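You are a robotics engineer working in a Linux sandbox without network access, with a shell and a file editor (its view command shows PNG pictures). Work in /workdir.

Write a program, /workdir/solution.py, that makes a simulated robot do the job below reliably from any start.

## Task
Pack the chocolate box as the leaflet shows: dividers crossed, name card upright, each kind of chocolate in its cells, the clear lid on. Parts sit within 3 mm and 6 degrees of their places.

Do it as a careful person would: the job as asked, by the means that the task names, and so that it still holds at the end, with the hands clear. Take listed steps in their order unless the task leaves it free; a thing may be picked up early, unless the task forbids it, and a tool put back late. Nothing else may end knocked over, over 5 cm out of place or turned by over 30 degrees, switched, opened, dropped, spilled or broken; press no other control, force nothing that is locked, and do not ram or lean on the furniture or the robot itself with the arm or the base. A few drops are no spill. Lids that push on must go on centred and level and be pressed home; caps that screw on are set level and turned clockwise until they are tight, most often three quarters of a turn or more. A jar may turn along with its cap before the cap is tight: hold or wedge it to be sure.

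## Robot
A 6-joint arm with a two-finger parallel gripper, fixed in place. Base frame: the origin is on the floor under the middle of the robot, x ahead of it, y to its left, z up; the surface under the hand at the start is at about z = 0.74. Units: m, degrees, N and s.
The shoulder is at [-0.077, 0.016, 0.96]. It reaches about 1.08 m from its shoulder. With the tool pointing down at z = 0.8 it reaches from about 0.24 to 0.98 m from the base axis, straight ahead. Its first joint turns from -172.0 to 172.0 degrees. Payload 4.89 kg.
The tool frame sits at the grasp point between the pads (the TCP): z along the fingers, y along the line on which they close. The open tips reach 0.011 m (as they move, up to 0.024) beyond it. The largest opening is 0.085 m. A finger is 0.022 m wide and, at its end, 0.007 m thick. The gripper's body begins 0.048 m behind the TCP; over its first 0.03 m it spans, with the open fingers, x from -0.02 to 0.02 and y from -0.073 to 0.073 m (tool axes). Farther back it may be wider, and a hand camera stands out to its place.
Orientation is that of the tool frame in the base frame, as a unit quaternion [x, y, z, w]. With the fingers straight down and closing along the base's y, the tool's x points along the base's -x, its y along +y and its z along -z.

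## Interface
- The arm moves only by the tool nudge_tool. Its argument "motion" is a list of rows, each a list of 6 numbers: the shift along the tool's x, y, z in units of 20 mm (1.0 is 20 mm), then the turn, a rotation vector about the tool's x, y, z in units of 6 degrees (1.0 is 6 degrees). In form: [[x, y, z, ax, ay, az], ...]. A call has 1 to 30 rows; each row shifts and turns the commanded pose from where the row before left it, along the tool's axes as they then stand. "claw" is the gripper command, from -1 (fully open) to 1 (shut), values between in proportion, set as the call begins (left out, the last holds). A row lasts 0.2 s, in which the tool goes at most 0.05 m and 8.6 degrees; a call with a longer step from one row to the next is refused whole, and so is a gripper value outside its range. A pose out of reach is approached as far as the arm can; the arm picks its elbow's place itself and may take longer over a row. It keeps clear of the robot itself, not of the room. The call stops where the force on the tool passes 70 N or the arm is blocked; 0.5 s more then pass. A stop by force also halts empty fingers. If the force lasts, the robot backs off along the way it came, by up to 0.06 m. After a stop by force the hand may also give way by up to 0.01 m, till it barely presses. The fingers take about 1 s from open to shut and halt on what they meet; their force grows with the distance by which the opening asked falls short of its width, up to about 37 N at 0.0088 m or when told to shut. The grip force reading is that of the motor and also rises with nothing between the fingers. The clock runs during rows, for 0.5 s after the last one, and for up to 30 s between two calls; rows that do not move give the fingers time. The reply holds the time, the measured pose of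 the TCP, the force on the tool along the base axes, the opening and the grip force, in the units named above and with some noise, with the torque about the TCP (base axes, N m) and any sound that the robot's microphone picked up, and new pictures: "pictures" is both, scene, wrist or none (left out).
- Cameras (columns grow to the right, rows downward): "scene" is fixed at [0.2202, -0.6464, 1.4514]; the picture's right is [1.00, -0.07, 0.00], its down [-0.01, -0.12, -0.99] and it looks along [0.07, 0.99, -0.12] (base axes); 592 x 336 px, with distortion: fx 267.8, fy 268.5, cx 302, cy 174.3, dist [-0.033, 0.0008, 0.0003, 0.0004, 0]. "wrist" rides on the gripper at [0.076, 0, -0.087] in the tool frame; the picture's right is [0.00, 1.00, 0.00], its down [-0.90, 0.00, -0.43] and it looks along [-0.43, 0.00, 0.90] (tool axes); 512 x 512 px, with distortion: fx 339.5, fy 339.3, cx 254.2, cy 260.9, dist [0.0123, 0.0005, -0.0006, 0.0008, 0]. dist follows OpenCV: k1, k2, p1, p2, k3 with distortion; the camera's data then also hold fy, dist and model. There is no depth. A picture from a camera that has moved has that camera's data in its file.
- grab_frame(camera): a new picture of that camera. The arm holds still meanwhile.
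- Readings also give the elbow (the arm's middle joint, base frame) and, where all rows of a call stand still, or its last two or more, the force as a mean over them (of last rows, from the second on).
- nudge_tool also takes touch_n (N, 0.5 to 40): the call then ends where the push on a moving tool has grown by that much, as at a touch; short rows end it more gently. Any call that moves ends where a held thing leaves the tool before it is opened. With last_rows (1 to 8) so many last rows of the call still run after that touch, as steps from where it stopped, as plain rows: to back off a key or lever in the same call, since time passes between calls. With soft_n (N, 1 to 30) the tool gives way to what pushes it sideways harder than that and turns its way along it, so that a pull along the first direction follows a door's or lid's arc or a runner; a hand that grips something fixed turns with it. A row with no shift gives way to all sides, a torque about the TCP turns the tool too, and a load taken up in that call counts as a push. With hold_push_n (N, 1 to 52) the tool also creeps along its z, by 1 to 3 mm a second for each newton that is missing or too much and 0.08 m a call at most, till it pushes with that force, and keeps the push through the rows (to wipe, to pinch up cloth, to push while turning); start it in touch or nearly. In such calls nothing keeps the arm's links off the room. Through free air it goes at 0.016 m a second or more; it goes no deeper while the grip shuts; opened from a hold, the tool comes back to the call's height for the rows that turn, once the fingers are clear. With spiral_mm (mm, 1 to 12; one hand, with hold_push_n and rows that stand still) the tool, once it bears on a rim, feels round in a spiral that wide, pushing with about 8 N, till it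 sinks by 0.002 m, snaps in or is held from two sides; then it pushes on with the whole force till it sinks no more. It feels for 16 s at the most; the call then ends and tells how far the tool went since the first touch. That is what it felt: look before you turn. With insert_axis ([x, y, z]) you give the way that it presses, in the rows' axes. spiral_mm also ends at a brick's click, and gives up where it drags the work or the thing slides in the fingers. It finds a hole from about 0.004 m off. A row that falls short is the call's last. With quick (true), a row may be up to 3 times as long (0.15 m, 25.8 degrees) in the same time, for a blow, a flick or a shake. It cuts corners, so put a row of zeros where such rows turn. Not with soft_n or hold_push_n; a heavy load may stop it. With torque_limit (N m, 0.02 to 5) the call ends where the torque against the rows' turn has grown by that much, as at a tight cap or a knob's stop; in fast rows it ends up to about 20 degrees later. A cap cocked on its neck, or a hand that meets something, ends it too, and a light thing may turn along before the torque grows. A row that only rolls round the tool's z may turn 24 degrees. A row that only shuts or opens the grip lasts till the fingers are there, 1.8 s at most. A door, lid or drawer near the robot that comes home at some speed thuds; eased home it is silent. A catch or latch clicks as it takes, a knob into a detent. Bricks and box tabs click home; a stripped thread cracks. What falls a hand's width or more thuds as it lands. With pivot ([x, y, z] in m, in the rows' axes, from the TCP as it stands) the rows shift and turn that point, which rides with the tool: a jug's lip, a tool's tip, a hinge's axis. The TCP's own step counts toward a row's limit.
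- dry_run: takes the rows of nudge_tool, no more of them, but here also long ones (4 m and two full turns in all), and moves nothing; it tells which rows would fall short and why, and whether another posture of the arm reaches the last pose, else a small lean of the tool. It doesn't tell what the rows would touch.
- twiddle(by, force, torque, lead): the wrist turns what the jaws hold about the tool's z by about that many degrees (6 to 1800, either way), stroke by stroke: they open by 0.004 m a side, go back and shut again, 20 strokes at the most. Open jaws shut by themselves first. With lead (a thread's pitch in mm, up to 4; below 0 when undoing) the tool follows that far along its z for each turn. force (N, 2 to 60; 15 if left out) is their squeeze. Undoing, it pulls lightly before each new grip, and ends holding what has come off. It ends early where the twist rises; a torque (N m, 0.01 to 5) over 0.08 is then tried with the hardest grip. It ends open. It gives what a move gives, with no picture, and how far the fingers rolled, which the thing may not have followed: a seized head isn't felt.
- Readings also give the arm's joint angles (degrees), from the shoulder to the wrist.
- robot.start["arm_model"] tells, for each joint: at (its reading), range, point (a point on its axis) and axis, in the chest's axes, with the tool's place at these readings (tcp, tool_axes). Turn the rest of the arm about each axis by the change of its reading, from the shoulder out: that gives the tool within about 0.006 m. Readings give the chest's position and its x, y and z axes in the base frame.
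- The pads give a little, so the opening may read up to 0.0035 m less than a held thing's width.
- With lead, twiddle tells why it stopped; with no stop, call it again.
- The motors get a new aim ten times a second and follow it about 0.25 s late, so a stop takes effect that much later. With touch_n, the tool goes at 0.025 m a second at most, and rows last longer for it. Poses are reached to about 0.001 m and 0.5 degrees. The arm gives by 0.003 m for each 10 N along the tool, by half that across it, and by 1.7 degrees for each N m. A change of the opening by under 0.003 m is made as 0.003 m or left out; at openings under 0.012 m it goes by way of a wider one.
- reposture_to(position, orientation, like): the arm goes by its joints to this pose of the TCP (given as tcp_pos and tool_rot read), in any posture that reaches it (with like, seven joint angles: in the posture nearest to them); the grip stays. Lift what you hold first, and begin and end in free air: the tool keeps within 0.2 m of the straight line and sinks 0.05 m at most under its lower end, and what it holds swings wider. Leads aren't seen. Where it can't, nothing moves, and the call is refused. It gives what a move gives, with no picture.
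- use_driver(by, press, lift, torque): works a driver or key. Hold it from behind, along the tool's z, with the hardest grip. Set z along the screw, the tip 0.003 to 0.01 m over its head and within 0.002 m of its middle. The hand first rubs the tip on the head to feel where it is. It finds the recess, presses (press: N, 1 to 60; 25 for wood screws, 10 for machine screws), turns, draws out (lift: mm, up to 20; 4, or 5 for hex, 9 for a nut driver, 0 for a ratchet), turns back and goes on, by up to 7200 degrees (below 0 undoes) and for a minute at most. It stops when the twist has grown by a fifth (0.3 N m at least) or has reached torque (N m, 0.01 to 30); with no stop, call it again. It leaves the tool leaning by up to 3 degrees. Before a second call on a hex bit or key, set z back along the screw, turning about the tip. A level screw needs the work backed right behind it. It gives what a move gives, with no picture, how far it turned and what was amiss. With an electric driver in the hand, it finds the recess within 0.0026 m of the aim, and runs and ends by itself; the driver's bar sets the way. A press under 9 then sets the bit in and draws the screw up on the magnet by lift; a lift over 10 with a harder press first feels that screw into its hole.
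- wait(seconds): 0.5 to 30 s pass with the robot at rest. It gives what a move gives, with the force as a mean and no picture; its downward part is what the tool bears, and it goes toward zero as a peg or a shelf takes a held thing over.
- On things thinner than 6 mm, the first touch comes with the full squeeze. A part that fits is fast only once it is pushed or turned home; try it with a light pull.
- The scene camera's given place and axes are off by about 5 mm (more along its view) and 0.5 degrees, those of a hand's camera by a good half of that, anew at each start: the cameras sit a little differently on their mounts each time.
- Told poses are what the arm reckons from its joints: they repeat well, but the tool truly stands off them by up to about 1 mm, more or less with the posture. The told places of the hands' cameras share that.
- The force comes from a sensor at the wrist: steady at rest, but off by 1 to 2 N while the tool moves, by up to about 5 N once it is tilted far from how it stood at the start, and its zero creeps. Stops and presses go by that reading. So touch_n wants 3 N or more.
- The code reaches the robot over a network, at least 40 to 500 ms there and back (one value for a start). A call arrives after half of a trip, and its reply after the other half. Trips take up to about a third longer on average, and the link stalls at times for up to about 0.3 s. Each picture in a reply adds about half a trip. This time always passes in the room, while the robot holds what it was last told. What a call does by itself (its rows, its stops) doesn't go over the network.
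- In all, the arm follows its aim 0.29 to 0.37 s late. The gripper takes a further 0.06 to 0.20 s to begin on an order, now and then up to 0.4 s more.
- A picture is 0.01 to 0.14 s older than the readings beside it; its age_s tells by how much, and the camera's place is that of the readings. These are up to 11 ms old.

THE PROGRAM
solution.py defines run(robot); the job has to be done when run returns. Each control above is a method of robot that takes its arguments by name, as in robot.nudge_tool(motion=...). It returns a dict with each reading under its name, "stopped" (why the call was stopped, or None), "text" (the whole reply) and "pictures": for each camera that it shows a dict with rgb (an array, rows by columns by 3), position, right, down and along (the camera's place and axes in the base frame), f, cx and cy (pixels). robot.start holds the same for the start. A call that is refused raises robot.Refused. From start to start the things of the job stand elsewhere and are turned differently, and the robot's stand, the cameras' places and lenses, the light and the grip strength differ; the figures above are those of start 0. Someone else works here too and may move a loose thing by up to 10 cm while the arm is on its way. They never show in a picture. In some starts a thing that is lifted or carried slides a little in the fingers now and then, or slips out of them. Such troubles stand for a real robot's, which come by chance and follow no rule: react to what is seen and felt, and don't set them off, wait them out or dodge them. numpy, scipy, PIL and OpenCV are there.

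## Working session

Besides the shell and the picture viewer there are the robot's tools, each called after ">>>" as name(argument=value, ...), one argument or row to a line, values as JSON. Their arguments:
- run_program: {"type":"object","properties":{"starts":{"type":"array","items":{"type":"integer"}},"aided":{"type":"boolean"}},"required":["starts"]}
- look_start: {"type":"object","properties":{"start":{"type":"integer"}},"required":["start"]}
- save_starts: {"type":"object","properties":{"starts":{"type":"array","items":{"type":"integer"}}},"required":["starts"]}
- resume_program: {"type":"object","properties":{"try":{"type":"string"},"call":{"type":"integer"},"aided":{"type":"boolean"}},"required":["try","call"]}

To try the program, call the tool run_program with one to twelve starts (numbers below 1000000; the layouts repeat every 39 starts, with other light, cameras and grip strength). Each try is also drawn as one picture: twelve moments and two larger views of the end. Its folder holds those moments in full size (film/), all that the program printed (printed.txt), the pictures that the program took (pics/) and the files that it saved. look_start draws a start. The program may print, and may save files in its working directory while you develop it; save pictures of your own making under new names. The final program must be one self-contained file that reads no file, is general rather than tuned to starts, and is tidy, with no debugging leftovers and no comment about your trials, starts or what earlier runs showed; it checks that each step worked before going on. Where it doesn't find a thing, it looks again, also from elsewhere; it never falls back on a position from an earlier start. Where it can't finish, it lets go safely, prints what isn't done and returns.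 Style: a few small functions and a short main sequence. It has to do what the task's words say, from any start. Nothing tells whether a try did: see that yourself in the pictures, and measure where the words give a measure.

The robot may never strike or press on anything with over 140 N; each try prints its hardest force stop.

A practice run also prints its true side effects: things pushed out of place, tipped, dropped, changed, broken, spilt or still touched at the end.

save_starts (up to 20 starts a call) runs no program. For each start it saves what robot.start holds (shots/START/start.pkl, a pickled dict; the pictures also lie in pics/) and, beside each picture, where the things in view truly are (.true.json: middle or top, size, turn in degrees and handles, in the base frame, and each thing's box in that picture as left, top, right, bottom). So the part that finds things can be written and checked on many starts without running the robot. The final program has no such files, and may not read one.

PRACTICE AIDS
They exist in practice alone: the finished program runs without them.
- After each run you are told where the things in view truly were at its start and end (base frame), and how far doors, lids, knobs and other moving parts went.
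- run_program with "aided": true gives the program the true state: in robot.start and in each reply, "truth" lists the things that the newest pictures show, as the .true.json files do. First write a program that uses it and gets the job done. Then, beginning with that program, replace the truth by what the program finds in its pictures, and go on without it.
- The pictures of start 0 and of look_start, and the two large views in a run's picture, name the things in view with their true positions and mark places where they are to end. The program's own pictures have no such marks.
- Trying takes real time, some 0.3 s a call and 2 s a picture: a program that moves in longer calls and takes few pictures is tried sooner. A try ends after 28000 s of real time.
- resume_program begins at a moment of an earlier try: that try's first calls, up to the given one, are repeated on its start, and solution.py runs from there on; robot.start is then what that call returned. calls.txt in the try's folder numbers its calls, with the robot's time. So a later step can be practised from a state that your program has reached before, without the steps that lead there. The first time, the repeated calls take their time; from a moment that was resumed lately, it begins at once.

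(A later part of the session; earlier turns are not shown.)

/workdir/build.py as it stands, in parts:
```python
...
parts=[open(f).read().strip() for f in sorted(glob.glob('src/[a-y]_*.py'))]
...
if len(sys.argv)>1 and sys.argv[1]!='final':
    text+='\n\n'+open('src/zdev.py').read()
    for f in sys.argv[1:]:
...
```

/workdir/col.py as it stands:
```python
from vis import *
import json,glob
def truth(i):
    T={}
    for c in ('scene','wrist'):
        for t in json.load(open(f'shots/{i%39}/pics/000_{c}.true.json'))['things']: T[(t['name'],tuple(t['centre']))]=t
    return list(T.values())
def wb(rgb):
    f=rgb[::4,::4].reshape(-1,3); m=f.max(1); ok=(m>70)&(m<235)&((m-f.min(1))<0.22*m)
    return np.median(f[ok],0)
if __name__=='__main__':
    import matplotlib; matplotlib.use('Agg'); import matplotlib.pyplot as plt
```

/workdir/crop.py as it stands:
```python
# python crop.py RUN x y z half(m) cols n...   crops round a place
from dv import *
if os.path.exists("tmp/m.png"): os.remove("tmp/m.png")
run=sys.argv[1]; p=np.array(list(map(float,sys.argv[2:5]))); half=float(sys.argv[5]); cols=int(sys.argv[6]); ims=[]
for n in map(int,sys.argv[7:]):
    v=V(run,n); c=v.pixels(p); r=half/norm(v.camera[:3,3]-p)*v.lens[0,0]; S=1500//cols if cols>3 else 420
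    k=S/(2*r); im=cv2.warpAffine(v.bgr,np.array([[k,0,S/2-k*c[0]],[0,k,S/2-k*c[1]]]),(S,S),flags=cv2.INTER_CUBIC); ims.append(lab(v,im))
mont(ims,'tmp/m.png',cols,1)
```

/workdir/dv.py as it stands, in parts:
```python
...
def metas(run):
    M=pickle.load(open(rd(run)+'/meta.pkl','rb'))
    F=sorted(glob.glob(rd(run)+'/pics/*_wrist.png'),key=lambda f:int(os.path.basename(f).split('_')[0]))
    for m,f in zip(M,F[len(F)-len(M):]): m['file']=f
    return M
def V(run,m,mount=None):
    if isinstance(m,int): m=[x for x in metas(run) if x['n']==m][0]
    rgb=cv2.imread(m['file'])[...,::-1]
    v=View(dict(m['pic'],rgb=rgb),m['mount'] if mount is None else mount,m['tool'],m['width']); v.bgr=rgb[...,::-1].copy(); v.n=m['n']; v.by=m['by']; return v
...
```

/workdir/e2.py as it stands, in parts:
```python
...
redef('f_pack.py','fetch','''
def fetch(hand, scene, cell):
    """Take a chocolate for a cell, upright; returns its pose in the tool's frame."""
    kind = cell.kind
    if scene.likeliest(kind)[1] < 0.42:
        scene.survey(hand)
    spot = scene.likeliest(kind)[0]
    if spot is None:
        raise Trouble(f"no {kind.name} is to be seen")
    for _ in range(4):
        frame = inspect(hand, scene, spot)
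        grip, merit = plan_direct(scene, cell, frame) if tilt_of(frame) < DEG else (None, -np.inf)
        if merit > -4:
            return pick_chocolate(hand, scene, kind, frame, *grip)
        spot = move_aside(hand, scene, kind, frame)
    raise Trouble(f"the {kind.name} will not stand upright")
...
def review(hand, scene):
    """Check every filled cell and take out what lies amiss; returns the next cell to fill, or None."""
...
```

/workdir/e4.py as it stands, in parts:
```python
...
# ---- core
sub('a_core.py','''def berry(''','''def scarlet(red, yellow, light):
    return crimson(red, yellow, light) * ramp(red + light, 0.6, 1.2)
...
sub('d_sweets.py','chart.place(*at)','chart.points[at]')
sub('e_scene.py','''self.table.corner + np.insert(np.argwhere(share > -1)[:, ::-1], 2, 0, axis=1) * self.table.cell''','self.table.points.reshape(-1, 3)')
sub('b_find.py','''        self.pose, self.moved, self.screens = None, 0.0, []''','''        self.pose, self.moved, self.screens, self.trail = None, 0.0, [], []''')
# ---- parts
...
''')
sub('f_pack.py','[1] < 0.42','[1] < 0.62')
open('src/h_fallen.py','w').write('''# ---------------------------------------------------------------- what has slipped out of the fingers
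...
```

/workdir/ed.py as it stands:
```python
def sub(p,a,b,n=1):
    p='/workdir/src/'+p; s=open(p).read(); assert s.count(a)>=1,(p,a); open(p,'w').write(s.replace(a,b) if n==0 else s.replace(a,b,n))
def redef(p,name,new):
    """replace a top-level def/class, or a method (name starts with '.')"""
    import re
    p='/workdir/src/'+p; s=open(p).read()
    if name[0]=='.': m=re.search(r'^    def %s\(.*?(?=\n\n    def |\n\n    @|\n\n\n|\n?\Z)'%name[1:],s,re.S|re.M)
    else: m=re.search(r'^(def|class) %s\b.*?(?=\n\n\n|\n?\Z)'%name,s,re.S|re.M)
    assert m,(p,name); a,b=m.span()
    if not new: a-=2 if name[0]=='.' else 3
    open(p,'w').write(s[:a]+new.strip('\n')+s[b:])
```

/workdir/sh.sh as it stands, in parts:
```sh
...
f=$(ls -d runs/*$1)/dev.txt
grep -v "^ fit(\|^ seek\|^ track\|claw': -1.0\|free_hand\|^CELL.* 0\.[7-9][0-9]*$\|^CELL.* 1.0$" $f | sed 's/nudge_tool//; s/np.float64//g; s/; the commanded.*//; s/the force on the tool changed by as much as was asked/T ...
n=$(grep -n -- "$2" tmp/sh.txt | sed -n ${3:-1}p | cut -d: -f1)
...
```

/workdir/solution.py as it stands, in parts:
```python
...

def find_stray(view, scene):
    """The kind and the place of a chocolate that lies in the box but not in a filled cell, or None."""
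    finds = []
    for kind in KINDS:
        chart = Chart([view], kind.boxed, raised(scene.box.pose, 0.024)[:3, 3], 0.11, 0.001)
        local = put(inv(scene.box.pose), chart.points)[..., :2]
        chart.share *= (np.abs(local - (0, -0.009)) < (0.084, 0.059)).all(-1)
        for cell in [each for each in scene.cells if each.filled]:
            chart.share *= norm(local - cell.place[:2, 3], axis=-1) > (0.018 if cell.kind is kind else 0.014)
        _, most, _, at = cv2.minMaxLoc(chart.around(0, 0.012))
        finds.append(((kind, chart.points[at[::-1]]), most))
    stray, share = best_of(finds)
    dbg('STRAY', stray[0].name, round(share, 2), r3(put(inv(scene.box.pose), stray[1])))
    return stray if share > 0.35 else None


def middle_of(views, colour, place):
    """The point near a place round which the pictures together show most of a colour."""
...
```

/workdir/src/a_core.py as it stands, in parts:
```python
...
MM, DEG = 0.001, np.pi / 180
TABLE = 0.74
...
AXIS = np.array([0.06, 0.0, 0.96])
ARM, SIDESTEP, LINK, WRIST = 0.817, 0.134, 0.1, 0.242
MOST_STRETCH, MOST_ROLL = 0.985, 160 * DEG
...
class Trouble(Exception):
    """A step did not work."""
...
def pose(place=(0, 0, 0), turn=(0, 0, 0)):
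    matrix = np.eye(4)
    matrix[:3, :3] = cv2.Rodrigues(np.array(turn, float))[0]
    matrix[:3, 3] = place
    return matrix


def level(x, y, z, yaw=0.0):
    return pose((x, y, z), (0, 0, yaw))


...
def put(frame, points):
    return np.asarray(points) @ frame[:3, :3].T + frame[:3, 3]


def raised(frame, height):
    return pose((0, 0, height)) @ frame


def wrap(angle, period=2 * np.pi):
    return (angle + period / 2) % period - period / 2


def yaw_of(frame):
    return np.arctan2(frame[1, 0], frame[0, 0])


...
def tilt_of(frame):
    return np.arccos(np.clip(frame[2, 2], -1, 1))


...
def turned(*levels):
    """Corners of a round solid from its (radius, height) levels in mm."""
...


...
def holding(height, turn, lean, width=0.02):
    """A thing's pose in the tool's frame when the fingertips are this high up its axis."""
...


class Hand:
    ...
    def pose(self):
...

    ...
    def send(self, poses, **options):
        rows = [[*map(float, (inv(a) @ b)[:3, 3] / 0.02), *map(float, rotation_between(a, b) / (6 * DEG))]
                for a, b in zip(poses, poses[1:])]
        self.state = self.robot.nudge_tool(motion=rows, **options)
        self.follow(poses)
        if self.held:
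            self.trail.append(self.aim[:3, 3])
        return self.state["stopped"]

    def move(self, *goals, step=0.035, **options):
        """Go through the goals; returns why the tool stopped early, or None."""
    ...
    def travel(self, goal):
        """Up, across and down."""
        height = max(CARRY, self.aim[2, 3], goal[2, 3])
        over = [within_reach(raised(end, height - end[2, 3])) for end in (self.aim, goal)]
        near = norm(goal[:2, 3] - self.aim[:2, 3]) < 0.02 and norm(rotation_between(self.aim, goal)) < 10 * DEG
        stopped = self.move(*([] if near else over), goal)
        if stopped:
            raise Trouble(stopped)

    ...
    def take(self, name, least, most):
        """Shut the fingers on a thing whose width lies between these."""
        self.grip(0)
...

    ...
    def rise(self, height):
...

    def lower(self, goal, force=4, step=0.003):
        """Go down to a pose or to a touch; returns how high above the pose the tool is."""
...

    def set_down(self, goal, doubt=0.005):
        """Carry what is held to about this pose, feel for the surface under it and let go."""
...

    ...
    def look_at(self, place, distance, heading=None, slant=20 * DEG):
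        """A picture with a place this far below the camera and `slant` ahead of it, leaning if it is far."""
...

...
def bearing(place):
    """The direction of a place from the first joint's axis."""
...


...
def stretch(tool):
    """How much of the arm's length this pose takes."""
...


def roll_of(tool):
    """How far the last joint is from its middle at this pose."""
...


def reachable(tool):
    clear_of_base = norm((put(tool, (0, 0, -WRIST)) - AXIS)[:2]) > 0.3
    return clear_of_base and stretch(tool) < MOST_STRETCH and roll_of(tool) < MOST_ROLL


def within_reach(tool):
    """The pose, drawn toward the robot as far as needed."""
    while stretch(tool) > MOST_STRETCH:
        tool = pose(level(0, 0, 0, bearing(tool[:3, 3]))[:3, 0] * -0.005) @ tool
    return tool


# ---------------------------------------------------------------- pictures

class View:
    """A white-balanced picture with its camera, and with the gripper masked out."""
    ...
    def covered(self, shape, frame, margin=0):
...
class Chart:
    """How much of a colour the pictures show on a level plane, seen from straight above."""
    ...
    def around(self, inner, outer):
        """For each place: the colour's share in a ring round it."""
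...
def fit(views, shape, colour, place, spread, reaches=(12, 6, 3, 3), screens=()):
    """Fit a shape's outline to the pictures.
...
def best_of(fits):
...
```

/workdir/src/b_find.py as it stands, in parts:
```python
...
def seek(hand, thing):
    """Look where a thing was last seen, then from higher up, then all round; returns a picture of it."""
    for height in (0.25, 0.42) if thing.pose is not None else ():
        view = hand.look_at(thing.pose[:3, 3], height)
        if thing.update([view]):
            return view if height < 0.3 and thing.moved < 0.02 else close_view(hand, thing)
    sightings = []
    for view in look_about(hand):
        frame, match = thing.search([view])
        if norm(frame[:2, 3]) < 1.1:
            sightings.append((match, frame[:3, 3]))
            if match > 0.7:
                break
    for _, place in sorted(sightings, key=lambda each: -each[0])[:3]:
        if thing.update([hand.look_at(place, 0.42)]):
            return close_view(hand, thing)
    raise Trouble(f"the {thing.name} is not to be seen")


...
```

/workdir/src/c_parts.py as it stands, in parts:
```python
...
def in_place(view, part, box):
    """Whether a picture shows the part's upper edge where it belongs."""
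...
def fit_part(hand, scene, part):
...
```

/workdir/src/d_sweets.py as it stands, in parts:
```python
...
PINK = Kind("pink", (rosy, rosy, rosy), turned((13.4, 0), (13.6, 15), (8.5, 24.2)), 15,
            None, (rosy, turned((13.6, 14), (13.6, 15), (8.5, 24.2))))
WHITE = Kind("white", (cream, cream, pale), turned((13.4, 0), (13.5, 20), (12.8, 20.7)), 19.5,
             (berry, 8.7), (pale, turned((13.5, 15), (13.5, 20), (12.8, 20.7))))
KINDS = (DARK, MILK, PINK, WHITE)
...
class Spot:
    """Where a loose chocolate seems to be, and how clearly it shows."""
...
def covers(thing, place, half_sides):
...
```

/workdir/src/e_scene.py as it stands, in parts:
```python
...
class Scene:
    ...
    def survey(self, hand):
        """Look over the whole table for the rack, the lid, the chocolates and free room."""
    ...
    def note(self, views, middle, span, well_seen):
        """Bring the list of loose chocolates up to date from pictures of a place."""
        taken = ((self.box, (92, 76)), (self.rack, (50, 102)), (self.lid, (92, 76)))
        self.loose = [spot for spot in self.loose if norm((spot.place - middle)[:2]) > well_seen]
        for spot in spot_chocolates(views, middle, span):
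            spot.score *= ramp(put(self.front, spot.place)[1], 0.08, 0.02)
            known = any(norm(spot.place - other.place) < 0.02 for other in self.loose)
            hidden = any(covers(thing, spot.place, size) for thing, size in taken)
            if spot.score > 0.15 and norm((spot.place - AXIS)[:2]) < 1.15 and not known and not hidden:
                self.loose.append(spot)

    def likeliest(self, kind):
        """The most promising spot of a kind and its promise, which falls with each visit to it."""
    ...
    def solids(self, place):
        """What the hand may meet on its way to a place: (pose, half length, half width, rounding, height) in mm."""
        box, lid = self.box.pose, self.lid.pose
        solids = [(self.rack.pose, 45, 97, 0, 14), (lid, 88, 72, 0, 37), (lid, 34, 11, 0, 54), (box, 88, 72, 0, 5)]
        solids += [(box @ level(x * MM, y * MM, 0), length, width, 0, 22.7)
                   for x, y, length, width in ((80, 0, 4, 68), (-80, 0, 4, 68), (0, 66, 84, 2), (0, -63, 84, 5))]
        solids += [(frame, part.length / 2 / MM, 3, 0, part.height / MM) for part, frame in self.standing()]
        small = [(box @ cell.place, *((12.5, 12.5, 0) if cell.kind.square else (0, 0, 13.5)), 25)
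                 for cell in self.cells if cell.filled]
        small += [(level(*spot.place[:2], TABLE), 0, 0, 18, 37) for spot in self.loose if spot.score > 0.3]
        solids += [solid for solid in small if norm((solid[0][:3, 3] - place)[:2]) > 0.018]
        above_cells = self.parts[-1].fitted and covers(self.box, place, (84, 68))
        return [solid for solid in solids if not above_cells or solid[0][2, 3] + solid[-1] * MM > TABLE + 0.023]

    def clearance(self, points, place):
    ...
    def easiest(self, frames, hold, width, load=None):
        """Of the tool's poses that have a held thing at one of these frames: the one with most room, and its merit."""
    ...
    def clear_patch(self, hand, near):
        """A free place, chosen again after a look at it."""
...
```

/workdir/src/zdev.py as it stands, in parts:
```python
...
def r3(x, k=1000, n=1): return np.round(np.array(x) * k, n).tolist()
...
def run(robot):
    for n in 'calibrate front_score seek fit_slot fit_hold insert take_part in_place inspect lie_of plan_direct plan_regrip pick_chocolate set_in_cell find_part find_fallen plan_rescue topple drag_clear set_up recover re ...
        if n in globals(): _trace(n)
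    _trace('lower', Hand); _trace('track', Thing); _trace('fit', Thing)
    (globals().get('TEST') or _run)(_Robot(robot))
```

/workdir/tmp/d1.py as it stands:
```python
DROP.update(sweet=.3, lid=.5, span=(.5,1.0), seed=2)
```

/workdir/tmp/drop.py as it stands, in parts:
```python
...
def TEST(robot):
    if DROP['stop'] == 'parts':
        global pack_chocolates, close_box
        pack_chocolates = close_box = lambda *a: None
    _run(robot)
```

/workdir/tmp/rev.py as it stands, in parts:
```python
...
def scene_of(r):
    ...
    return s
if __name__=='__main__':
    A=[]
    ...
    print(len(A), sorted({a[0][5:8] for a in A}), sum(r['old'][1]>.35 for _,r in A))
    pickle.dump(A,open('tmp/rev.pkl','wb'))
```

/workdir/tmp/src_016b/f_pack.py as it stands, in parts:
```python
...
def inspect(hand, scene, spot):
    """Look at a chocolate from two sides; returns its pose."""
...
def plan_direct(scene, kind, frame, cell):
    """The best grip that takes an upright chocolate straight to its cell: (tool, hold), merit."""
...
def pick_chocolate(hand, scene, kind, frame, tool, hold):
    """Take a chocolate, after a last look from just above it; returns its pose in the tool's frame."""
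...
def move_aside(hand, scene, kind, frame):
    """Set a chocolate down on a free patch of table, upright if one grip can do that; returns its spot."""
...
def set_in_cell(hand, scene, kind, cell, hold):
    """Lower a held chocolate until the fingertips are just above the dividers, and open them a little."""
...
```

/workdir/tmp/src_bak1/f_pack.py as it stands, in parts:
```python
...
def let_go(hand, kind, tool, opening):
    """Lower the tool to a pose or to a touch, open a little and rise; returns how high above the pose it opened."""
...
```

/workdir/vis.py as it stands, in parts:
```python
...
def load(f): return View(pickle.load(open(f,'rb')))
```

```bash
cd /workdir && export PYTHONPATH=$PYTHONPATH:. && python - <<'E'
s=open('tmp/rev.py').read()
s=s.replace("""        m=re.match(r'STRAY (\\w+) chocolate (\\S+) \\[(.*?)\\]',l)
        if m and cur: cur['old']=(m[1],float(m[2]),eval(m[3])); out.append(cur); cur=None""",
"""        if cur and cur['cells'] and not any(cur is o for o in out): cur['old']=('',0,None); out.append(cur)
        m=re.match(r'STRAY (\\w+) chocolate (\\S+) \\[(.*?)\\]',l)
        if m and cur: cur['old']=(m[1],float(m[2]),eval(m[3])); cur=None""")
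open('tmp/rev.py','w').write(s)
E
python tmp/rev.py
cat > tmp/s2.py <<'E'
from rev import *
dbg=lambda *a:0
def stray2(view, scene):
    box, finds = scene.box, []
    card = scene.parts[-1]
    for kind in KINDS:
        known = [put(cell.place, (cell.kind.shape[0] if cell.kind is kind else turned((9,21),(7,26)))) for cell in scene.cells if cell.filled]
        known += [put(card.place, card.shape[0])] * (kind is WHITE)
        free = ~view.covered(known, box.pose, 3)
        for height in (0.024,0.036):
            chart = Chart([view], lambda *shown: np.float32(kind.boxed(*shown) * free), raised(box.pose, height)[:3, 3], 0.11, 0.001)
            chart.share *= (np.abs(put(inv(box.pose), chart.points)[..., :2]) < (0.084, 0.068)).all(-1)
            _, most, _, at = cv2.minMaxLoc(chart.around(0, 0.012))
            finds.append((kind.name[:4], round(most,2), r3(put(inv(box.pose),chart.points[at[::-1]]),n=0)))
    return finds
if __name__=='__main__':
  A=pickle.load(open('tmp/rev.pkl','rb')); out=[]; Mc={}
  for run,r in A:
    if run[5:8] not in ('020','029','021'): continue
    if run not in Mc: Mc[run]={m['n']:m for m in metas(run)}
    v=V(run,Mc[run][r['n']]); f=stray2(v,scene_of(r)); out.append((run,r,f))
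  pickle.dump(out,open('tmp/s2.pkl','wb'))
  last=None
  for run,r,f in out:
    b=max(f,key=lambda x:x[1]); key=(run,b[0],round(b[2][0]/15),round(b[2][1]/15))
    if (b[1]>.25 or r['old'][1]>.35) and key!=last: print(run[5:],r['n'],sum(r['cells'].values()),b,r['old'])
    last=key
E
export PYTHONPATH=$PYTHONPATH:tmp; time python tmp/s2.py | head -150
```

```text
682 ['017', '020', '021', '029'] 55
020_start100 191 0 ('dark', 0.31, [63.0, 55.0, 24.0]) ('', 0, None)
020_start100 215 1 ('dark', 0.43, [-64.0, 57.0, 24.0]) ('', 0, None)
020_start100 239 2 ('dark', 0.46, [-52.0, 58.0, 24.0]) ('', 0, None)
020_start100 263 3 ('dark', 0.49, [-55.0, 56.0, 24.0]) ('', 0, None)
020_start100 309 4 ('dark', 0.58, [56.0, 56.0, 24.0]) ('', 0, None)
020_start100 517 12 ('dark', 0.55, [16.0, 56.0, 24.0]) ('', 0, None)
020_start100 519 12 ('dark', 0.58, [24.0, 57.0, 24.0]) ('', 0, None)
020_start103 176 0 ('dark', 0.44, [60.0, 55.0, 24.0]) ('', 0, None)
020_start103 200 1 ('dark', 0.58, [-53.0, 58.0, 24.0]) ('', 0, None)
020_start103 248 3 ('dark', 0.72, [15.0, 57.0, 24.0]) ('', 0, None)
020_start103 272 4 ('dark', 0.67, [25.0, 58.0, 24.0]) ('', 0, None)
020_start103 296 5 ('dark', 0.7, [15.0, 57.0, 24.0]) ('', 0, None)
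020_start103 344 7 ('dark', 0.71, [24.0, 57.0, 24.0]) ('', 0, None)
020_start103 368 8 ('dark', 0.68, [20.0, 58.0, 24.0]) ('', 0, None)
020_start103 392 9 ('dark', 0.72, [24.0, 57.0, 24.0]) ('', 0, None)
020_start103 416 10 ('dark', 0.68, [15.0, 57.0, 24.0]) ('', 0, None)
020_start103 464 12 ('dark', 0.7, [23.0, 58.0, 24.0]) ('', 0, None)
020_start103 466 12 ('dark', 0.7, [15.0, 57.0, 24.0]) ('', 0, None)
020_start117 173 0 ('dark', 0.33, [57.0, 53.0, 24.0]) ('', 0, None)
020_start117 197 1 ('dark', 0.4, [-63.0, 55.0, 24.0]) ('', 0, None)
020_start117 243 2 ('dark', 0.45, [-25.0, 53.0, 24.0]) ('', 0, None)
020_start117 267 3 ('dark', 0.56, [16.0, 55.0, 24.0]) ('', 0, None)
020_start118 191 0 ('whit', 0.53, [79.0, -12.0, 36.0]) ('', 0, None)
020_start118 285 3 ('dark', 0.57, [20.0, 59.0, 24.0]) ('', 0, None)
020_start119 172 0 ('whit', 0.53, [72.0, -62.0, 36.0]) ('', 0, None)
020_start119 196 1 ('whit', 0.53, [-74.0, -57.0, 36.0]) ('', 0, None)
020_start119 239 2 ('whit', 0.53, [72.0, -62.0, 36.0]) ('', 0, None)
020_start120 196 0 ('dark', 0.46, [-59.0, 55.0, 24.0]) ('', 0, None)
020_start120 244 2 ('dark', 0.63, [-26.0, 57.0, 24.0]) ('', 0, None)
020_start121 176 0 ('dark', 0.59, [56.0, 56.0, 24.0]) ('', 0, None)
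020_start121 269 2 ('dark', 0.61, [-26.0, 56.0, 24.0]) ('', 0, None)
020_start121 293 3 ('dark', 0.73, [22.0, 58.0, 24.0]) ('', 0, None)
020_start121 317 4 ('dark', 0.74, [24.0, 58.0, 24.0]) ('', 0, None)
020_start121 341 5 ('dark', 0.73, [15.0, 57.0, 24.0]) ('', 0, None)
020_start121 365 6 ('dark', 0.74, [24.0, 58.0, 24.0]) ('', 0, None)
020_start121 447 8 ('dark', 0.73, [15.0, 57.0, 24.0]) ('', 0, None)
020_start121 537 11 ('dark', 0.75, [24.0, 58.0, 24.0]) ('', 0, None)
020_start121 575 11 ('dark', 0.72, [15.0, 57.0, 24.0]) ('', 0, None)
020_start121 594 11 ('dark', 0.71, [24.0, 58.0, 24.0]) ('', 0, None)
020_start122 176 0 ('whit', 0.29, [82.0, 45.0, 36.0]) ('', 0, None)
020_start122 272 4 ('dark', 0.31, [59.0, 55.0, 24.0]) ('', 0, None)
020_start123 177 0 ('whit', 0.37, [79.0, 41.0, 36.0]) ('', 0, None)
020_start123 201 1 ('dark', 0.4, [-63.0, 54.0, 24.0]) ('', 0, None)
020_start123 317 4 ('dark', 0.44, [56.0, 54.0, 24.0]) ('', 0, None)
020_start124 171 0 ('whit', 0.39, [79.0, -43.0, 36.0]) ('', 0, None)
020_start124 195 1 ('dark', 0.52, [-62.0, 56.0, 24.0]) ('', 0, None)
020_start124 219 2 ('dark', 0.61, [-24.0, 56.0, 24.0]) ('', 0, None)
020_start124 243 3 ('dark', 0.7, [18.0, 56.0, 24.0]) ('', 0, None)
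020_start125 186 0 ('whit', 0.34, [79.0, 12.0, 36.0]) ('', 0, None)
020_start125 210 1 ('dark', 0.42, [-62.0, 56.0, 24.0]) ('', 0, None)
020_start125 258 3 ('dark', 0.57, [16.0, 55.0, 24.0]) ('', 0, None)
020_start126 199 0 ('whit', 0.35, [81.0, 43.0, 36.0]) ('', 0, None)
020_start126 223 1 ('dark', 0.49, [-62.0, 56.0, 24.0]) ('', 0, None)
020_start126 247 2 ('dark', 0.55, [-24.0, 56.0, 24.0]) ('', 0, None)
020_start126 271 3 ('dark', 0.6, [16.0, 56.0, 24.0]) ('', 0, None)
020_start126 439 10 ('dark', 0.65, [-24.0, 57.0, 24.0]) ('', 0, None)
020_start126 479 11 ('dark', 0.64, [16.0, 57.0, 24.0]) ('', 0, None)
021_start103 176 0 ('dark', 0.44, [61.0, 56.0, 24.0]) ('', 0, None)
021_start103 222 1 ('dark', 0.58, [-55.0, 56.0, 24.0]) ('', 0, None)
021_start103 246 2 ('dark', 0.65, [-52.0, 59.0, 24.0]) ('', 0, None)
021_start103 270 3 ('dark', 0.67, [15.0, 57.0, 24.0]) ('', 0, None)
021_start103 294 4 ('dark', 0.7, [25.0, 58.0, 24.0]) ('', 0, None)
021_start103 342 6 ('dark', 0.7, [20.0, 58.0, 24.0]) ('', 0, None)
021_start103 514 0 ('whit', 0.96, [-20.0, 35.0, 24.0]) ('', 0, None)
021_start117 233 0 ('dark', 0.35, [57.0, 53.0, 24.0]) ('', 0, None)
021_start117 257 1 ('dark', 0.43, [-63.0, 56.0, 24.0]) ('', 0, None)
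021_start117 281 0 ('whit', 0.99, [-14.0, -3.0, 24.0]) ('', 0, None)
021_start117 306 1 ('dark', 0.42, [-64.0, 55.0, 24.0]) ('', 0, None)
021_start117 364 2 ('dark', 0.46, [-26.0, 53.0, 24.0]) ('', 0, None)
021_start117 388 3 ('dark', 0.58, [14.0, 55.0, 24.0]) ('', 0, None)
021_start117 768 10 ('pink', 0.93, [59.0, 33.0, 24.0]) ('', 0, None)
021_start117 794 0 ('pink', 1.0, [-61.0, -43.0, 24.0]) ('', 0, None)
021_start118 231 0 ('whit', 0.52, [79.0, 11.0, 36.0]) ('', 0, None)
021_start118 255 0 ('whit', 0.52, [79.0, 39.0, 36.0]) ('', 0, None)
021_start118 279 1 ('whit', 0.52, [79.0, 11.0, 36.0]) ('', 0, None)
021_start118 325 2 ('dark', 0.53, [-17.0, 58.0, 24.0]) ('', 0, None)
021_start118 349 3 ('dark', 0.58, [22.0, 59.0, 24.0]) ('', 0, None)
021_start118 514 0 ('whit', 0.95, [-19.0, 36.0, 24.0]) ('', 0, None)
021_start118 539 7 ('dark', 0.57, [21.0, 59.0, 24.0]) ('', 0, None)
021_start120 206 0 ('dark', 0.48, [-58.0, 55.0, 24.0]) ('', 0, None)
021_start120 267 2 ('dark', 0.6, [-25.0, 56.0, 24.0]) ('', 0, None)
021_start120 315 4 ('dark', 0.65, [14.0, 56.0, 24.0]) ('', 0, None)
021_start120 409 7 ('dark', 0.69, [-25.0, 57.0, 24.0]) ('', 0, None)
021_start120 481 8 ('dark', 0.65, [15.0, 57.0, 24.0]) ('', 0, None)
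021_start120 505 9 ('dark', 0.67, [-24.0, 56.0, 24.0]) ('', 0, None)
021_start120 545 9 ('dark', 0.64, [15.0, 57.0, 24.0]) ('', 0, None)
021_start120 626 9 ('dark', 0.65, [-25.0, 57.0, 24.0]) ('', 0, None)
021_start120 655 9 ('dark', 0.65, [15.0, 57.0, 24.0]) ('', 0, None)
021_start120 687 9 ('dark', 0.66, [-25.0, 57.0, 24.0]) ('', 0, None)
021_start120 716 9 ('dark', 0.65, [15.0, 57.0, 24.0]) ('', 0, None)
021_start120 1096 11 ('dark', 0.63, [-25.0, 57.0, 24.0]) ('', 0, None)
021_start120 1132 12 ('dark', 0.56, [15.0, 56.0, 24.0]) ('', 0, None)
021_start120 1240 11 ('pink', 0.91, [-65.0, -50.0, 24.0]) ('', 0, None)
021_start120 1264 0 ('pink', 0.96, [58.0, 35.0, 24.0]) ('', 0, None)
021_start124 172 0 ('whit', 0.38, [79.0, -13.0, 36.0]) ('', 0, None)
021_start124 196 1 ('dark', 0.51, [-62.0, 56.0, 24.0]) ('', 0, None)
021_start124 220 2 ('dark', 0.58, [-25.0, 56.0, 24.0]) ('', 0, None)
021_start124 244 3 ('dark', 0.7, [18.0, 56.0, 24.0]) ('', 0, None)
021_start124 314 0 ('pink', 0.98, [55.0, 34.0, 24.0]) ('', 0, None)
021_start124 339 0 ('whit', 0.8, [-22.0, 30.0, 36.0]) ('', 0, None)
029_start103 200 1 ('dark', 0.58, [-52.0, 59.0, 24.0]) ('dark', 0.09, (0.3, 45.0, 24.0))
029_start103 248 3 ('dark', 0.65, [18.0, 58.0, 24.0]) ('dark', 0.17, (-3.4, 39.8, 24.0))
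029_start103 272 4 ('dark', 0.68, [24.0, 58.0, 24.0]) ('dark', 0.18, (-1.7, 41.0, 24.0))
029_start103 296 5 ('dark', 0.72, [16.0, 58.0, 24.0]) ('dark', 0.18, (-3.3, 39.8, 24.0))
029_start103 341 6 ('dark', 0.89, [59.0, -0.0, 24.0]) ('dark', 0.89, (58.6, -0.2, 24.0))
029_start103 428 6 ('dark', 0.68, [17.0, 58.0, 24.0]) ('dark', 0.17, (-3.8, 39.8, 24.0))
029_start103 452 7 ('dark', 0.69, [-26.0, 58.0, 24.0]) ('dark', 0.15, (-7.6, 38.2, 24.0))
029_start103 497 8 ('pink', 0.9, [-60.0, -43.0, 24.0]) ('pink', 0.9, (-60.2, -43.1, 24.0))
029_start103 809 7 ('pink', 0.89, [-53.0, -37.0, 24.0]) ('pink', 0.89, (-53.2, -37.4, 24.0))
029_start103 830 7 ('pink', 0.9, [-54.0, -38.0, 24.0]) ('pink', 0.9, (-54.1, -37.9, 24.0))
029_start103 853 6 ('pink', 0.89, [-53.0, -37.0, 24.0]) ('pink', 0.89, (-53.3, -37.3, 24.0))
029_start103 903 6 ('pink', 0.88, [-54.0, -38.0, 24.0]) ('pink', 0.88, (-54.0, -38.1, 24.0))
029_start110 212 1 ('whit', 0.33, [82.0, -55.0, 36.0]) ('pink', 0.12, (82.5, -53.3, 24.0))
029_start110 258 2 ('milk', 0.76, [73.0, 9.0, 36.0]) ('milk', 0.66, (75.4, 14.5, 24.0))
029_start110 303 2 ('whit', 0.33, [82.0, -55.0, 36.0]) ('pink', 0.14, (81.5, -51.9, 24.0))
029_start110 327 3 ('dark', 0.35, [16.0, 54.0, 24.0]) ('pink', 0.13, (78.7, -56.1, 24.0))
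029_start110 348 3 ('pink', 1.0, [51.0, 46.0, 24.0]) ('pink', 0.85, (51.5, 41.3, 24.0))
029_start110 369 1 ('pink', 1.0, [61.0, 33.0, 24.0]) ('pink', 1.0, (60.5, 32.7, 24.0))
029_start110 401 1 ('whit', 0.85, [-23.0, 36.0, 24.0]) ('white', 0.86, (-23.5, 35.8, 24.0))
029_start110 425 1 ('milk', 0.68, [16.0, 35.0, 36.0]) ('milk', 0.61, (18.8, 38.7, 24.0))
029_start110 470 1 ('dark', 0.35, [79.0, 13.0, 36.0]) ('milk', 0.1, (36.9, 38.5, 24.0))
029_start110 501 2 ('dark', 0.35, [79.0, 27.0, 36.0]) ('milk', 0.1, (36.9, 38.4, 24.0))
029_start110 508 2 ('dark', 0.34, [79.0, 13.0, 36.0]) ('dark', 0.12, (-37.1, 27.7, 24.0))
029_start110 530 2 ('dark', 0.34, [79.0, -1.0, 36.0]) ('milk', 0.09, (36.9, 38.4, 24.0))
029_start110 554 3 ('dark', 0.34, [79.0, 13.0, 36.0]) ('pink', 0.09, (-79.2, -56.5, 24.0))
029_start110 646 5 ('dark', 0.35, [80.0, 27.0, 36.0]) ('pink', 0.09, (-77.3, -56.6, 24.0))
029_start110 694 7 ('dark', 0.35, [79.0, 13.0, 36.0]) ('dark', 0.11, (-39.1, 27.9, 24.0))
029_start110 718 8 ('dark', 0.35, [79.0, -1.0, 36.0]) ('pink', 0.1, (-77.3, -56.6, 24.0))
029_start110 834 10 ('dark', 0.36, [79.0, 27.0, 36.0]) ('dark', 0.11, (-35.3, 25.6, 24.0))
029_start110 858 11 ('dark', 0.35, [79.0, 13.0, 36.0]) ('dark', 0.12, (13.2, -54.1, 24.0))
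029_start110 882 12 ('dark', 0.35, [79.0, -1.0, 36.0]) ('dark', 0.1, (4.2, -53.4, 24.0))
029_start111 206 1 ('dark', 0.31, [-63.0, 56.0, 24.0]) ('pink', 0.14, (-84.0, 18.1, 24.0))
029_start111 282 3 ('pink', 0.98, [59.0, 35.0, 24.0]) ('pink', 0.97, (59.0, 35.0, 24.0))
029_start117 232 1 ('dark', 0.4, [-63.0, 56.0, 24.0]) ('pink', 0.17, (-73.7, -61.3, 24.0))
029_start117 278 2 ('dark', 0.44, [-24.0, 54.0, 24.0]) ('pink', 0.17, (-73.9, -60.3, 24.0))
029_start117 302 3 ('dark', 0.56, [16.0, 54.0, 24.0]) ('pink', 0.17, (-73.7, -61.3, 24.0))
029_start117 419 7 ('milk', 0.63, [51.0, -10.0, 36.0]) ('milk', 0.62, (55.9, -6.7, 24.0))
029_start117 464 7 ('dark', 0.59, [16.0, 54.0, 24.0]) ('pink', 0.17, (-73.8, -61.2, 24.0))
029_start120 210 1 ('dark', 0.57, [-54.0, 58.0, 24.0]) ('pink', 0.11, (-89.5, -66.0, 24.0))
029_start120 234 2 ('dark', 0.65, [-25.0, 57.0, 24.0]) ('pink', 0.11, (-90.2, -65.3, 24.0))
029_start120 279 3 ('pink', 1.0, [39.0, 12.0, 24.0]) ('pink', 1.0, (39.0, 11.8, 24.0))
029_start120 303 3 ('dark', 0.68, [-25.0, 57.0, 24.0]) ('pink', 0.11, (-90.2, -65.3, 24.0))
029_start120 373 5 ('dark', 0.94, [36.0, 53.0, 36.0]) ('pink', 0.11, (-89.5, -65.9, 24.0))
029_start120 893 11 ('dark', 0.93, [36.0, 52.0, 36.0]) ('dark', 0.14, (39.8, 43.6, 24.0))
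029_start120 927 11 ('dark', 0.94, [35.0, 57.0, 24.0]) ('dark', 0.14, (40.5, 47.2, 24.0))
029_start120 944 11 ('dark', 0.93, [36.0, 52.0, 36.0]) ('dark', 0.15, (2.6, -48.1, 24.0))
029_start120 1012 11 ('dark', 0.94, [35.0, 57.0, 24.0]) ('dark', 0.17, (4.0, -49.5, 24.0))
029_start120 1046 11 ('dark', 0.95, [36.0, 51.0, 36.0]) ('dark', 0.16, (1.2, -48.1, 24.0))
029_start120 1063 11 ('dark', 0.94, [34.0, 57.0, 24.0]) ('dark', 0.16, (4.0, -49.5, 24.0))
029_start124 211 1 ('dark', 0.52, [-62.0, 56.0, 24.0]) ('dark', 0.1, (-39.5, 15.3, 24.0))
real	2m21.250s
user	2m19.696s
sys	0m1.104s
```

```bash
cd /workdir && grep -A3 "claw': 0.129" runs/029_start111/dev.txt | grep -v "^--" | grep "claw': 1.0\|touch" | sed 's/nudge_tool//; s/; the commanded.*//' | cut -c1-150 | head -12; grep -A1 "claw': 1.0" runs/029_start111/dev.txt | sed 's/nudge_tool//; s/; the commanded.*//' | cut -c1-150 | tail -32; python crop.py 029_start111 0.4 0.55 0.76 0.2 3 282 >/dev/null; grep -m3 middle_of runs/029_start111/dev.txt
```

```text
   #294  {'touch_n': 4} tcp [0.3797, 0.6515, 0.7862] F [1.5, -0.5, 0.8] w 0.0373 g 0.0 STOP None []
   #295  {'claw': 1.0} tcp [0.3797, 0.6513, 0.787] F [0.6, -0.2, 2.3] w 0.0211 g 42.2 STOP None []
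   #314  {'touch_n': 4} tcp [0.3791, 0.6512, 0.7861] F [1.1, -0.6, 0.1] w 0.037 g 0.0 STOP None []
   #315  {'claw': 1.0} tcp [0.3793, 0.651, 0.7874] F [1.9, -0.1, 2.4] w 0.0211 g 41.2 STOP None []
   #334  {'touch_n': 4} tcp [0.3799, 0.6518, 0.7861] F [0.6, 0.0, 0.9] w 0.0376 g 0.0 STOP None []
   #335  {'claw': 1.0} tcp [0.3801, 0.652, 0.7875] F [1.9, 0.2, 2.8] w 0.0208 g 41.8 STOP None []
   #354  {'touch_n': 4} tcp [0.3798, 0.652, 0.7856] F [0.3, -0.5, -0.3] w 0.0376 g 0.1 STOP None []
   #355  {'claw': 1.0} tcp [0.3799, 0.6519, 0.7873] F [0.9, -0.7, 2.5] w 0.0208 g 41.7 STOP None []
   #374  {'touch_n': 4} tcp [0.3787, 0.6507, 0.7862] F [0.7, 0.0, 1.5] w 0.0373 g 0.4 STOP None []
   #375  {'claw': 1.0} tcp [0.379, 0.6511, 0.7876] F [1.4, 0.1, 4.2] w 0.0208 g 42.3 STOP None []
   #398  {'touch_n': 4} tcp [0.3762, 0.6505, 0.7862] F [0.8, 0.3, 0.8] w 0.0363 g 0.1 STOP None []
   #399  {'claw': 1.0} tcp [0.3766, 0.6502, 0.7873] F [1.5, -0.6, 2.4] w 0.0208 g 41.7 STOP None []
   #650  {'claw': 1.0} tcp [0.3823, 0.6354, 0.7876] F [0.3, 0.0, 3.6] w 0.0208 g 41.3 STOP None []
   #652  {} tcp [0.3818, 0.6351, 0.8049] F [0.4, 0.4, 0.2] w 0.0 g 33.5 STOP stopped in row 3: the held thing left the tool
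--
   #670  {'claw': 1.0} tcp [0.3824, 0.6349, 0.7874] F [0.3, 0.4, 3.5] w 0.0208 g 41.6 STOP None []
   #672  {} tcp [0.3822, 0.6345, 0.8038] F [0.6, -0.4, 0.3] w 0.0 g 33.4 STOP stopped in row 3: the held thing left the tool
--
   #690  {'claw': 1.0} tcp [0.381, 0.6351, 0.7874] F [-0.2, -0.1, 3.1] w 0.0208 g 41.3 STOP None []
   #692  {} tcp [0.3812, 0.6339, 0.8041] F [1.1, 0.1, -0.8] w 0.0 g 32.6 STOP stopped in row 3: the held thing left the tool
--
   #710  {'claw': 1.0} tcp [0.38, 0.6343, 0.7995] F [0.9, -0.4, -0.3] w 0.0 g 33.4 STOP None []
   #712  {'claw': 0.812} tcp [0.38, 0.6344, 0.7996] F [1.1, -0.2, 0.0] w 0.0079 g 0.0 STOP None []
--
   #731  {'claw': 1.0} tcp [0.3802, 0.6341, 0.7872] F [1.0, 0.2, 3.5] w 0.0208 g 41.7 STOP None []
   #733  {} tcp [0.3798, 0.6338, 0.8042] F [1.4, 0.2, -0.2] w 0.0 g 33.1 STOP stopped in row 3: the held thing left the tool
--
   #751  {'claw': 1.0} tcp [0.3797, 0.6341, 0.801] F [0.4, 0.5, 2.6] w 0.0 g 33.8 STOP None []
   #753  {'claw': 0.812} tcp [0.3808, 0.6342, 0.8011] F [1.9, -1.0, 3.3] w 0.0076 g 0.1 STOP None []
--
   #772  {'claw': 1.0} tcp [0.3896, 0.6255, 0.7876] F [0.7, -0.1, 2.5] w 0.0205 g 41.9 STOP None []
   #774  {} tcp [0.3896, 0.6252, 0.8065] F [0.4, 0.1, -0.2] w 0.0 g 33.9 STOP stopped in row 3: the held thing left the tool
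--
   #792  {'claw': 1.0} tcp [0.3886, 0.6252, 0.7877] F [0.7, -0.1, 2.6] w 0.0205 g 41.8 STOP None []
   #794  {} tcp [0.3884, 0.6253, 0.8048] F [1.1, -0.3, -1.1] w 0.0 g 33.6 STOP stopped in row 3: the held thing left the tool
--
   #812  {'claw': 1.0} tcp [0.388, 0.626, 0.7874] F [-0.3, 0.5, 2.3] w 0.0208 g 41.6 STOP None []
   #814  {} tcp [0.3878, 0.6259, 0.8063] F [0.0, 0.1, -0.8] w 0.0 g 33.9 STOP stopped in row 3: the held thing left the tool
--
   #832  {'claw': 1.0} tcp [0.3877, 0.6255, 0.7876] F [1.8, -0.6, 3.6] w 0.0208 g 41.8 STOP None []
   #834  {} tcp [0.387, 0.6252, 0.804] F [-0.4, 0.6, -0.8] w 0.0 g 33.0 STOP stopped in row 3: the held thing left the tool
--
   #852  {'claw': 1.0} tcp [0.3834, 0.6253, 0.7878] F [1.3, 0.2, 3.2] w 0.0205 g 41.8 STOP None []
   #854  {} tcp [0.3828, 0.6246, 0.805] F [0.5, 0.1, -1.4] w 0.0 g 30.1 STOP stopped in row 3: the held thing left the tool
 middle_of((., ., .), ., [0.3789, 0.6502, 0.764]) -> [0.3789, 0.6517, 0.756] [0.3s]
 middle_of((., ., .), ., [0.3787, 0.6511, 0.764]) -> [0.3787, 0.6511, 0.758] [0.3s]
 middle_of((., ., .), ., [0.3784, 0.6504, 0.764]) -> [0.3799, 0.6519, 0.758] [0.3s]
```

```bash
cd /workdir && python - <<'E'
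from ed import *
redef('f_pack.py','in_cell','''
def fit_cell(views, box, cell):
    """How far from a cell's middle its chocolate stands, and how well an upright one fits the pictures."""
    colour, top = cell.kind.top
    return fit(views, [top], colour, lambda n, _: box.pose @ cell.place @ level(*n, 0), (0.006, 0.006), (8, 4, 3))


def in_cell(view, box, cell):
    shift, match = fit_cell([view], box, cell)
    return match > 0.55 and norm(shift) < 0.0024
''')
redef('f_pack.py','find_stray','''
def densest(chart, wanted):
    """The wanted place of a chart round which a chocolate's breadth holds most of the colour, and that share."""
    chart.share *= wanted
    _, most, _, at = cv2.minMaxLoc(chart.around(0, 0.012))
    return chart.points[at[::-1]], most


def find_stray(view, scene):
    """The kind and the place of a chocolate that lies in the box but not in a filled cell, or None."""
    finds = []
    for kind in KINDS:
        chart = Chart([view], kind.boxed, raised(scene.box.pose, 0.024)[:3, 3], 0.11, 0.001)
        local = put(inv(scene.box.pose), chart.points)[..., :2]
        wanted = (np.abs(local - (0, -0.009)) < (0.084, 0.059)).all(-1)
        for cell in [each for each in scene.cells if each.filled]:
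            wanted &= norm(local - cell.place[:2, 3], axis=-1) > (0.018 if cell.kind is kind else 0.014)
        place, share = densest(chart, wanted)
        finds.append(((kind, place), share))
    stray, share = best_of(finds)
    return stray if share > 0.35 else None


def find_on_top(hand, scene, kind):
    """The place of a chocolate that lies on top of the others; the camera looks along the card."""
    box = scene.box.pose
    ahead = bearing(box[:3, 3])
    view = hand.look_at(put(box, (0, 0.055, 0)), 0.27, ahead + wrap(yaw_of(box) - ahead, np.pi))
    view.hidden |= view.covered([put(cell.place, kind.shape[0]) for cell in scene.cells if cell.filled and cell.kind is kind], box, 3)
    chart = Chart([view], kind.boxed, raised(box, 0.034)[:3, 3], 0.11, 0.001)
    place, share = densest(chart, (np.abs(put(inv(box), chart.points)[..., :2]) < (0.08, 0.06)).all(-1))
    if share < 0.55:
        raise Trouble(f"no {kind.name} is to be seen")
    return place
''')
redef('f_pack.py','lift_out','''
def grip_stray(hand, scene, kind, middle):
    """Shut the fingers on what shows of a chocolate above the dividers; returns the tool's pose."""
    frames = [level(*middle, turn * DEG) for turn in range(0, 360, 15)]
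    tool, _ = scene.easiest(frames, holding(max(-0.006, TABLE + 0.02 - middle[2]), 0, 0), 0.037)
    if tool is None:
        raise Trouble("the box is out of reach")
    scene.tried.append(tool)
    hand.grip(0.037)
    hand.travel(raised(tool, 0.03))
    hand.lower(tool, step=0.002)
    if hand.state["stopped"]:
        hand.rise(0.001)
    hand.take(kind.name, 0.012, 0.036)
    return tool


def clear_stray(hand, scene, kind, place):
    """Set a stray chocolate on the table; a domed one that stands in a cell of its kind is slid to the middle."""
    patch, box = scene.clear_patch(hand, place), scene.box
    views = [hand.look_at(place, 0.17, bearing(place) + turn * DEG, 20 * DEG) for turn in (-90, 0, 90)]
    middle = middle_of(views, kind.boxed, place)
    cell = min(scene.cells, key=lambda each: norm(put(box.pose, each.place[:3, 3]) - middle))
    shift, match = fit_cell(views, box, cell)
    if kind is cell.kind is PINK and match > 0.6:
        grip_stray(hand, scene, kind, put(box.pose @ cell.place, (*shift, 0.012)))
        hand.move(pose(-box.pose[:3, :2] @ shift) @ hand.aim, step=0.002)
        hand.let_go(0.008)
        cell.filled = True
    else:
        tool = grip_stray(hand, scene, kind, middle)
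        hand.rise(0.03)
        hand.set_down(pose((*(patch - tool[:3, 3])[:2], 0)) @ raised(tool, TABLE + 0.015 - middle[2]), 0.012)
        scene.loose.append(Spot(kind, np.r_[patch[:2], TABLE + 0.017], 0.7))
''')
redef('f_pack.py','fetch','''
def fetch(hand, scene, cell):
    """Take a chocolate for a cell, upright; returns its pose in the tool's frame."""
    kind = cell.kind
    spot = scene.likeliest(kind)[0]
    for _ in range(4):
        frame = inspect(hand, scene, spot)
        grip, merit = plan_direct(scene, cell, frame) if tilt_of(frame) < DEG else (None, -np.inf)
        if merit > -4:
            return pick_chocolate(hand, scene, kind, frame, *grip)
        spot = move_aside(hand, scene, kind, frame)
    raise Trouble(f"the {kind.name} will not stand upright")
''')
redef('f_pack.py','pack_chocolates','''
def fill_cell(hand, scene, cell):
    """Fill a cell from the table; a chocolate that is missing there is looked for on top of the others."""
    if scene.likeliest(cell.kind)[1] < 0.62:
        scene.survey(hand)
    if scene.likeliest(cell.kind)[0] is None:
        clear_stray(hand, scene, cell.kind, find_on_top(hand, scene, cell.kind))
    else:
        set_in_cell(hand, scene, cell, fetch(hand, scene, cell))


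def pack_chocolates(hand, scene):
    """Fill the cells from the back to the front, putting right whatever lies amiss."""
    card = scene.parts[-1]
    for _ in range(2 * len(scene.cells)):
        view = review(hand, scene)
        stray, empty = find_stray(view, scene), [cell for cell in scene.cells if not cell.filled]
        if not in_place(view, card, scene.box):
            card.fitted, card.trail = False, hand.trail
            fit_part(hand, scene, card)
        elif stray:
            clear_stray(hand, scene, *stray)
        elif empty:
            fill_cell(hand, scene, empty[0])
        else:
            return
    raise Trouble("the chocolates do not stay in their cells")
''')
E
cat > tmp/s3.py <<'E'
from rev import *
L=[]
dbg=lambda *a:L.append(a)
import dv; dv.dbg=dbg
A=pickle.load(open('tmp/rev.pkl','rb')); Mc={}; out=[]
for run,r in A:
    if run[5:8] not in ('020','029','021'): continue
    if run not in Mc: Mc[run]={m['n']:m for m in metas(run)}
    v=V(run,Mc[run][r['n']]); s=scene_of(r); ok=in_place(v,s.parts[-1],s.box); out.append((run,r['n'],ok,L[-1][2],L[-1][3]))
import itertools
for run,g in itertools.groupby(out,key=lambda x:x[0]):
    g=list(g); print(run[5:],len(g),'bad',[(x[1],x[3],x[4]) for x in g if not x[2]][:3],'min',min(x[4] for x in g),'maxshift',np.abs([x[3] for x in g if x[2]]).max(0))
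E
export PYTHONPATH=$PYTHONPATH:.:tmp; python tmp/s3.py | sed 's/np.float64//g'
```

```text
020_start100 14 bad [] min 1.0 maxshift [0.4 0.5 0.7]
020_start103 14 bad [] min 1.0 maxshift [0.6 0.2 0.7]
020_start117 14 bad [] min 1.0 maxshift [0.7 0.6 1.2]
020_start118 14 bad [] min 1.0 maxshift [0.4 0.5 0.8]
020_start119 15 bad [] min 1.0 maxshift [0.4 0.3 0.1]
020_start120 39 bad [] min 1.0 maxshift [0.4 0.6 0.9]
020_start121 19 bad [] min 1.0 maxshift [0.4 0.2 0.8]
020_start122 14 bad [] min 1.0 maxshift [0.4 0.3 0.4]
020_start123 14 bad [] min 1.0 maxshift [0.5 0.3 0.7]
020_start124 14 bad [] min 1.0 maxshift [0.3 0.5 0.6]
020_start125 14 bad [] min 1.0 maxshift [0.4 0.2 0.4]
020_start126 14 bad [] min 1.0 maxshift [0.9 0.6 1. ]
021_start103 39 bad [] min 1.0 maxshift [0.8 0.5 1.2]
021_start117 24 bad [] min 1.0 maxshift [1.6 0.6 1.1]
021_start118 21 bad [] min 1.0 maxshift [1.2 0.8 1.1]
021_start120 37 bad [] min 1.0 maxshift [1.6 0.6 1. ]
021_start124 35 bad [] min 1.0 maxshift [0.6 0.4 0.8]
029_start103 38 bad [] min 1.0 maxshift [0.9 0.6 1.1]
029_start110 29 bad [(369, [0.0, 0.0, 0.0], (0.0)), (401, [-0.0, 0.9, 0.6], (0.01)), (425, [0.0, 0.0, 0.0], (0.0))] min 0.0 maxshift [0.8 0.3 0.8]
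029_start111 12 bad [] min 1.0 maxshift [0.9 0.3 0.6]
029_start117 17 bad [] min 1.0 maxshift [0.5 0.7 1.1]
029_start120 37 bad [] min 0.89 maxshift [1.1 1.3 1.3]
029_start124 27 bad [] min 1.0 maxshift [0.9 0.4 0.8]
```

```bash
cd /workdir && python - <<'E'
from ed import *
sub('f_pack.py','card.fitted, card.trail = False, hand.trail\n','card.trail, card.fitted = hand.trail if card.fitted else card.trail, False\n')
sub('e_scene.py','''        above_cells = self.parts[-1].fitted and covers(self.box, place, (84, 68))
        return [solid for solid in solids if not above_cells or solid[0][2, 3] + solid[-1] * MM > TABLE + 0.023]
''','''        if self.parts[-1].fitted and covers(self.box, place, (84, 68)):
            behind_card = (box @ level(0, 0.091, 0), 79, 30, 0, 37)
            return [behind_card] + [solid for solid in solids if solid[0][2, 3] + solid[-1] * MM > TABLE + 0.023]
        return solids
''')
sub('e_scene.py','spot.score > 0.15 and norm((spot.place - AXIS)[:2]) < 1.15 and not known','spot.score > 0.15 and in_range(spot.place) and not known')
sub('b_find.py','if norm(frame[:2, 3]) < 1.1:','if in_range(frame[:3, 3]):')
sub('a_core.py','''def reachable(tool):
    clear_of_base = norm((put(tool, (0, 0, -WRIST)) - AXIS)[:2]) > 0.3
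    return clear_of_base and stretch(tool) < MOST_STRETCH and roll_of(tool) < MOST_ROLL
''','''def in_range(place):
    return 0.3 < norm((place - AXIS)[:2]) < 1.15


def reachable(tool):
    return in_range(put(tool, (0, 0, -WRIST))) and stretch(tool) < MOST_STRETCH and roll_of(tool) < MOST_ROLL
''')
redef('a_core.py','within_reach','''
def within_reach(tool):
    """The pose, drawn toward the robot or away from it as far as needed."""
    outward = pose(level(0, 0, 0, bearing(tool[:3, 3]))[:3, 0] * 0.005)
    while stretch(tool) > MOST_STRETCH:
        tool = inv(outward) @ tool
    while norm((put(tool, (0, 0, -WRIST)) - AXIS)[:2]) < 0.3:
        tool = outward @ tool
    return tool
''')
s=open('src/zdev.py').read().replace('review lift_out middle_of','review clear_stray grip_stray find_on_top find_stray fit_cell middle_of'); open('src/zdev.py','w').write(s)
E
python build.py tmp/drop.py tmp/d1.py
```

```text
1749 lines
```

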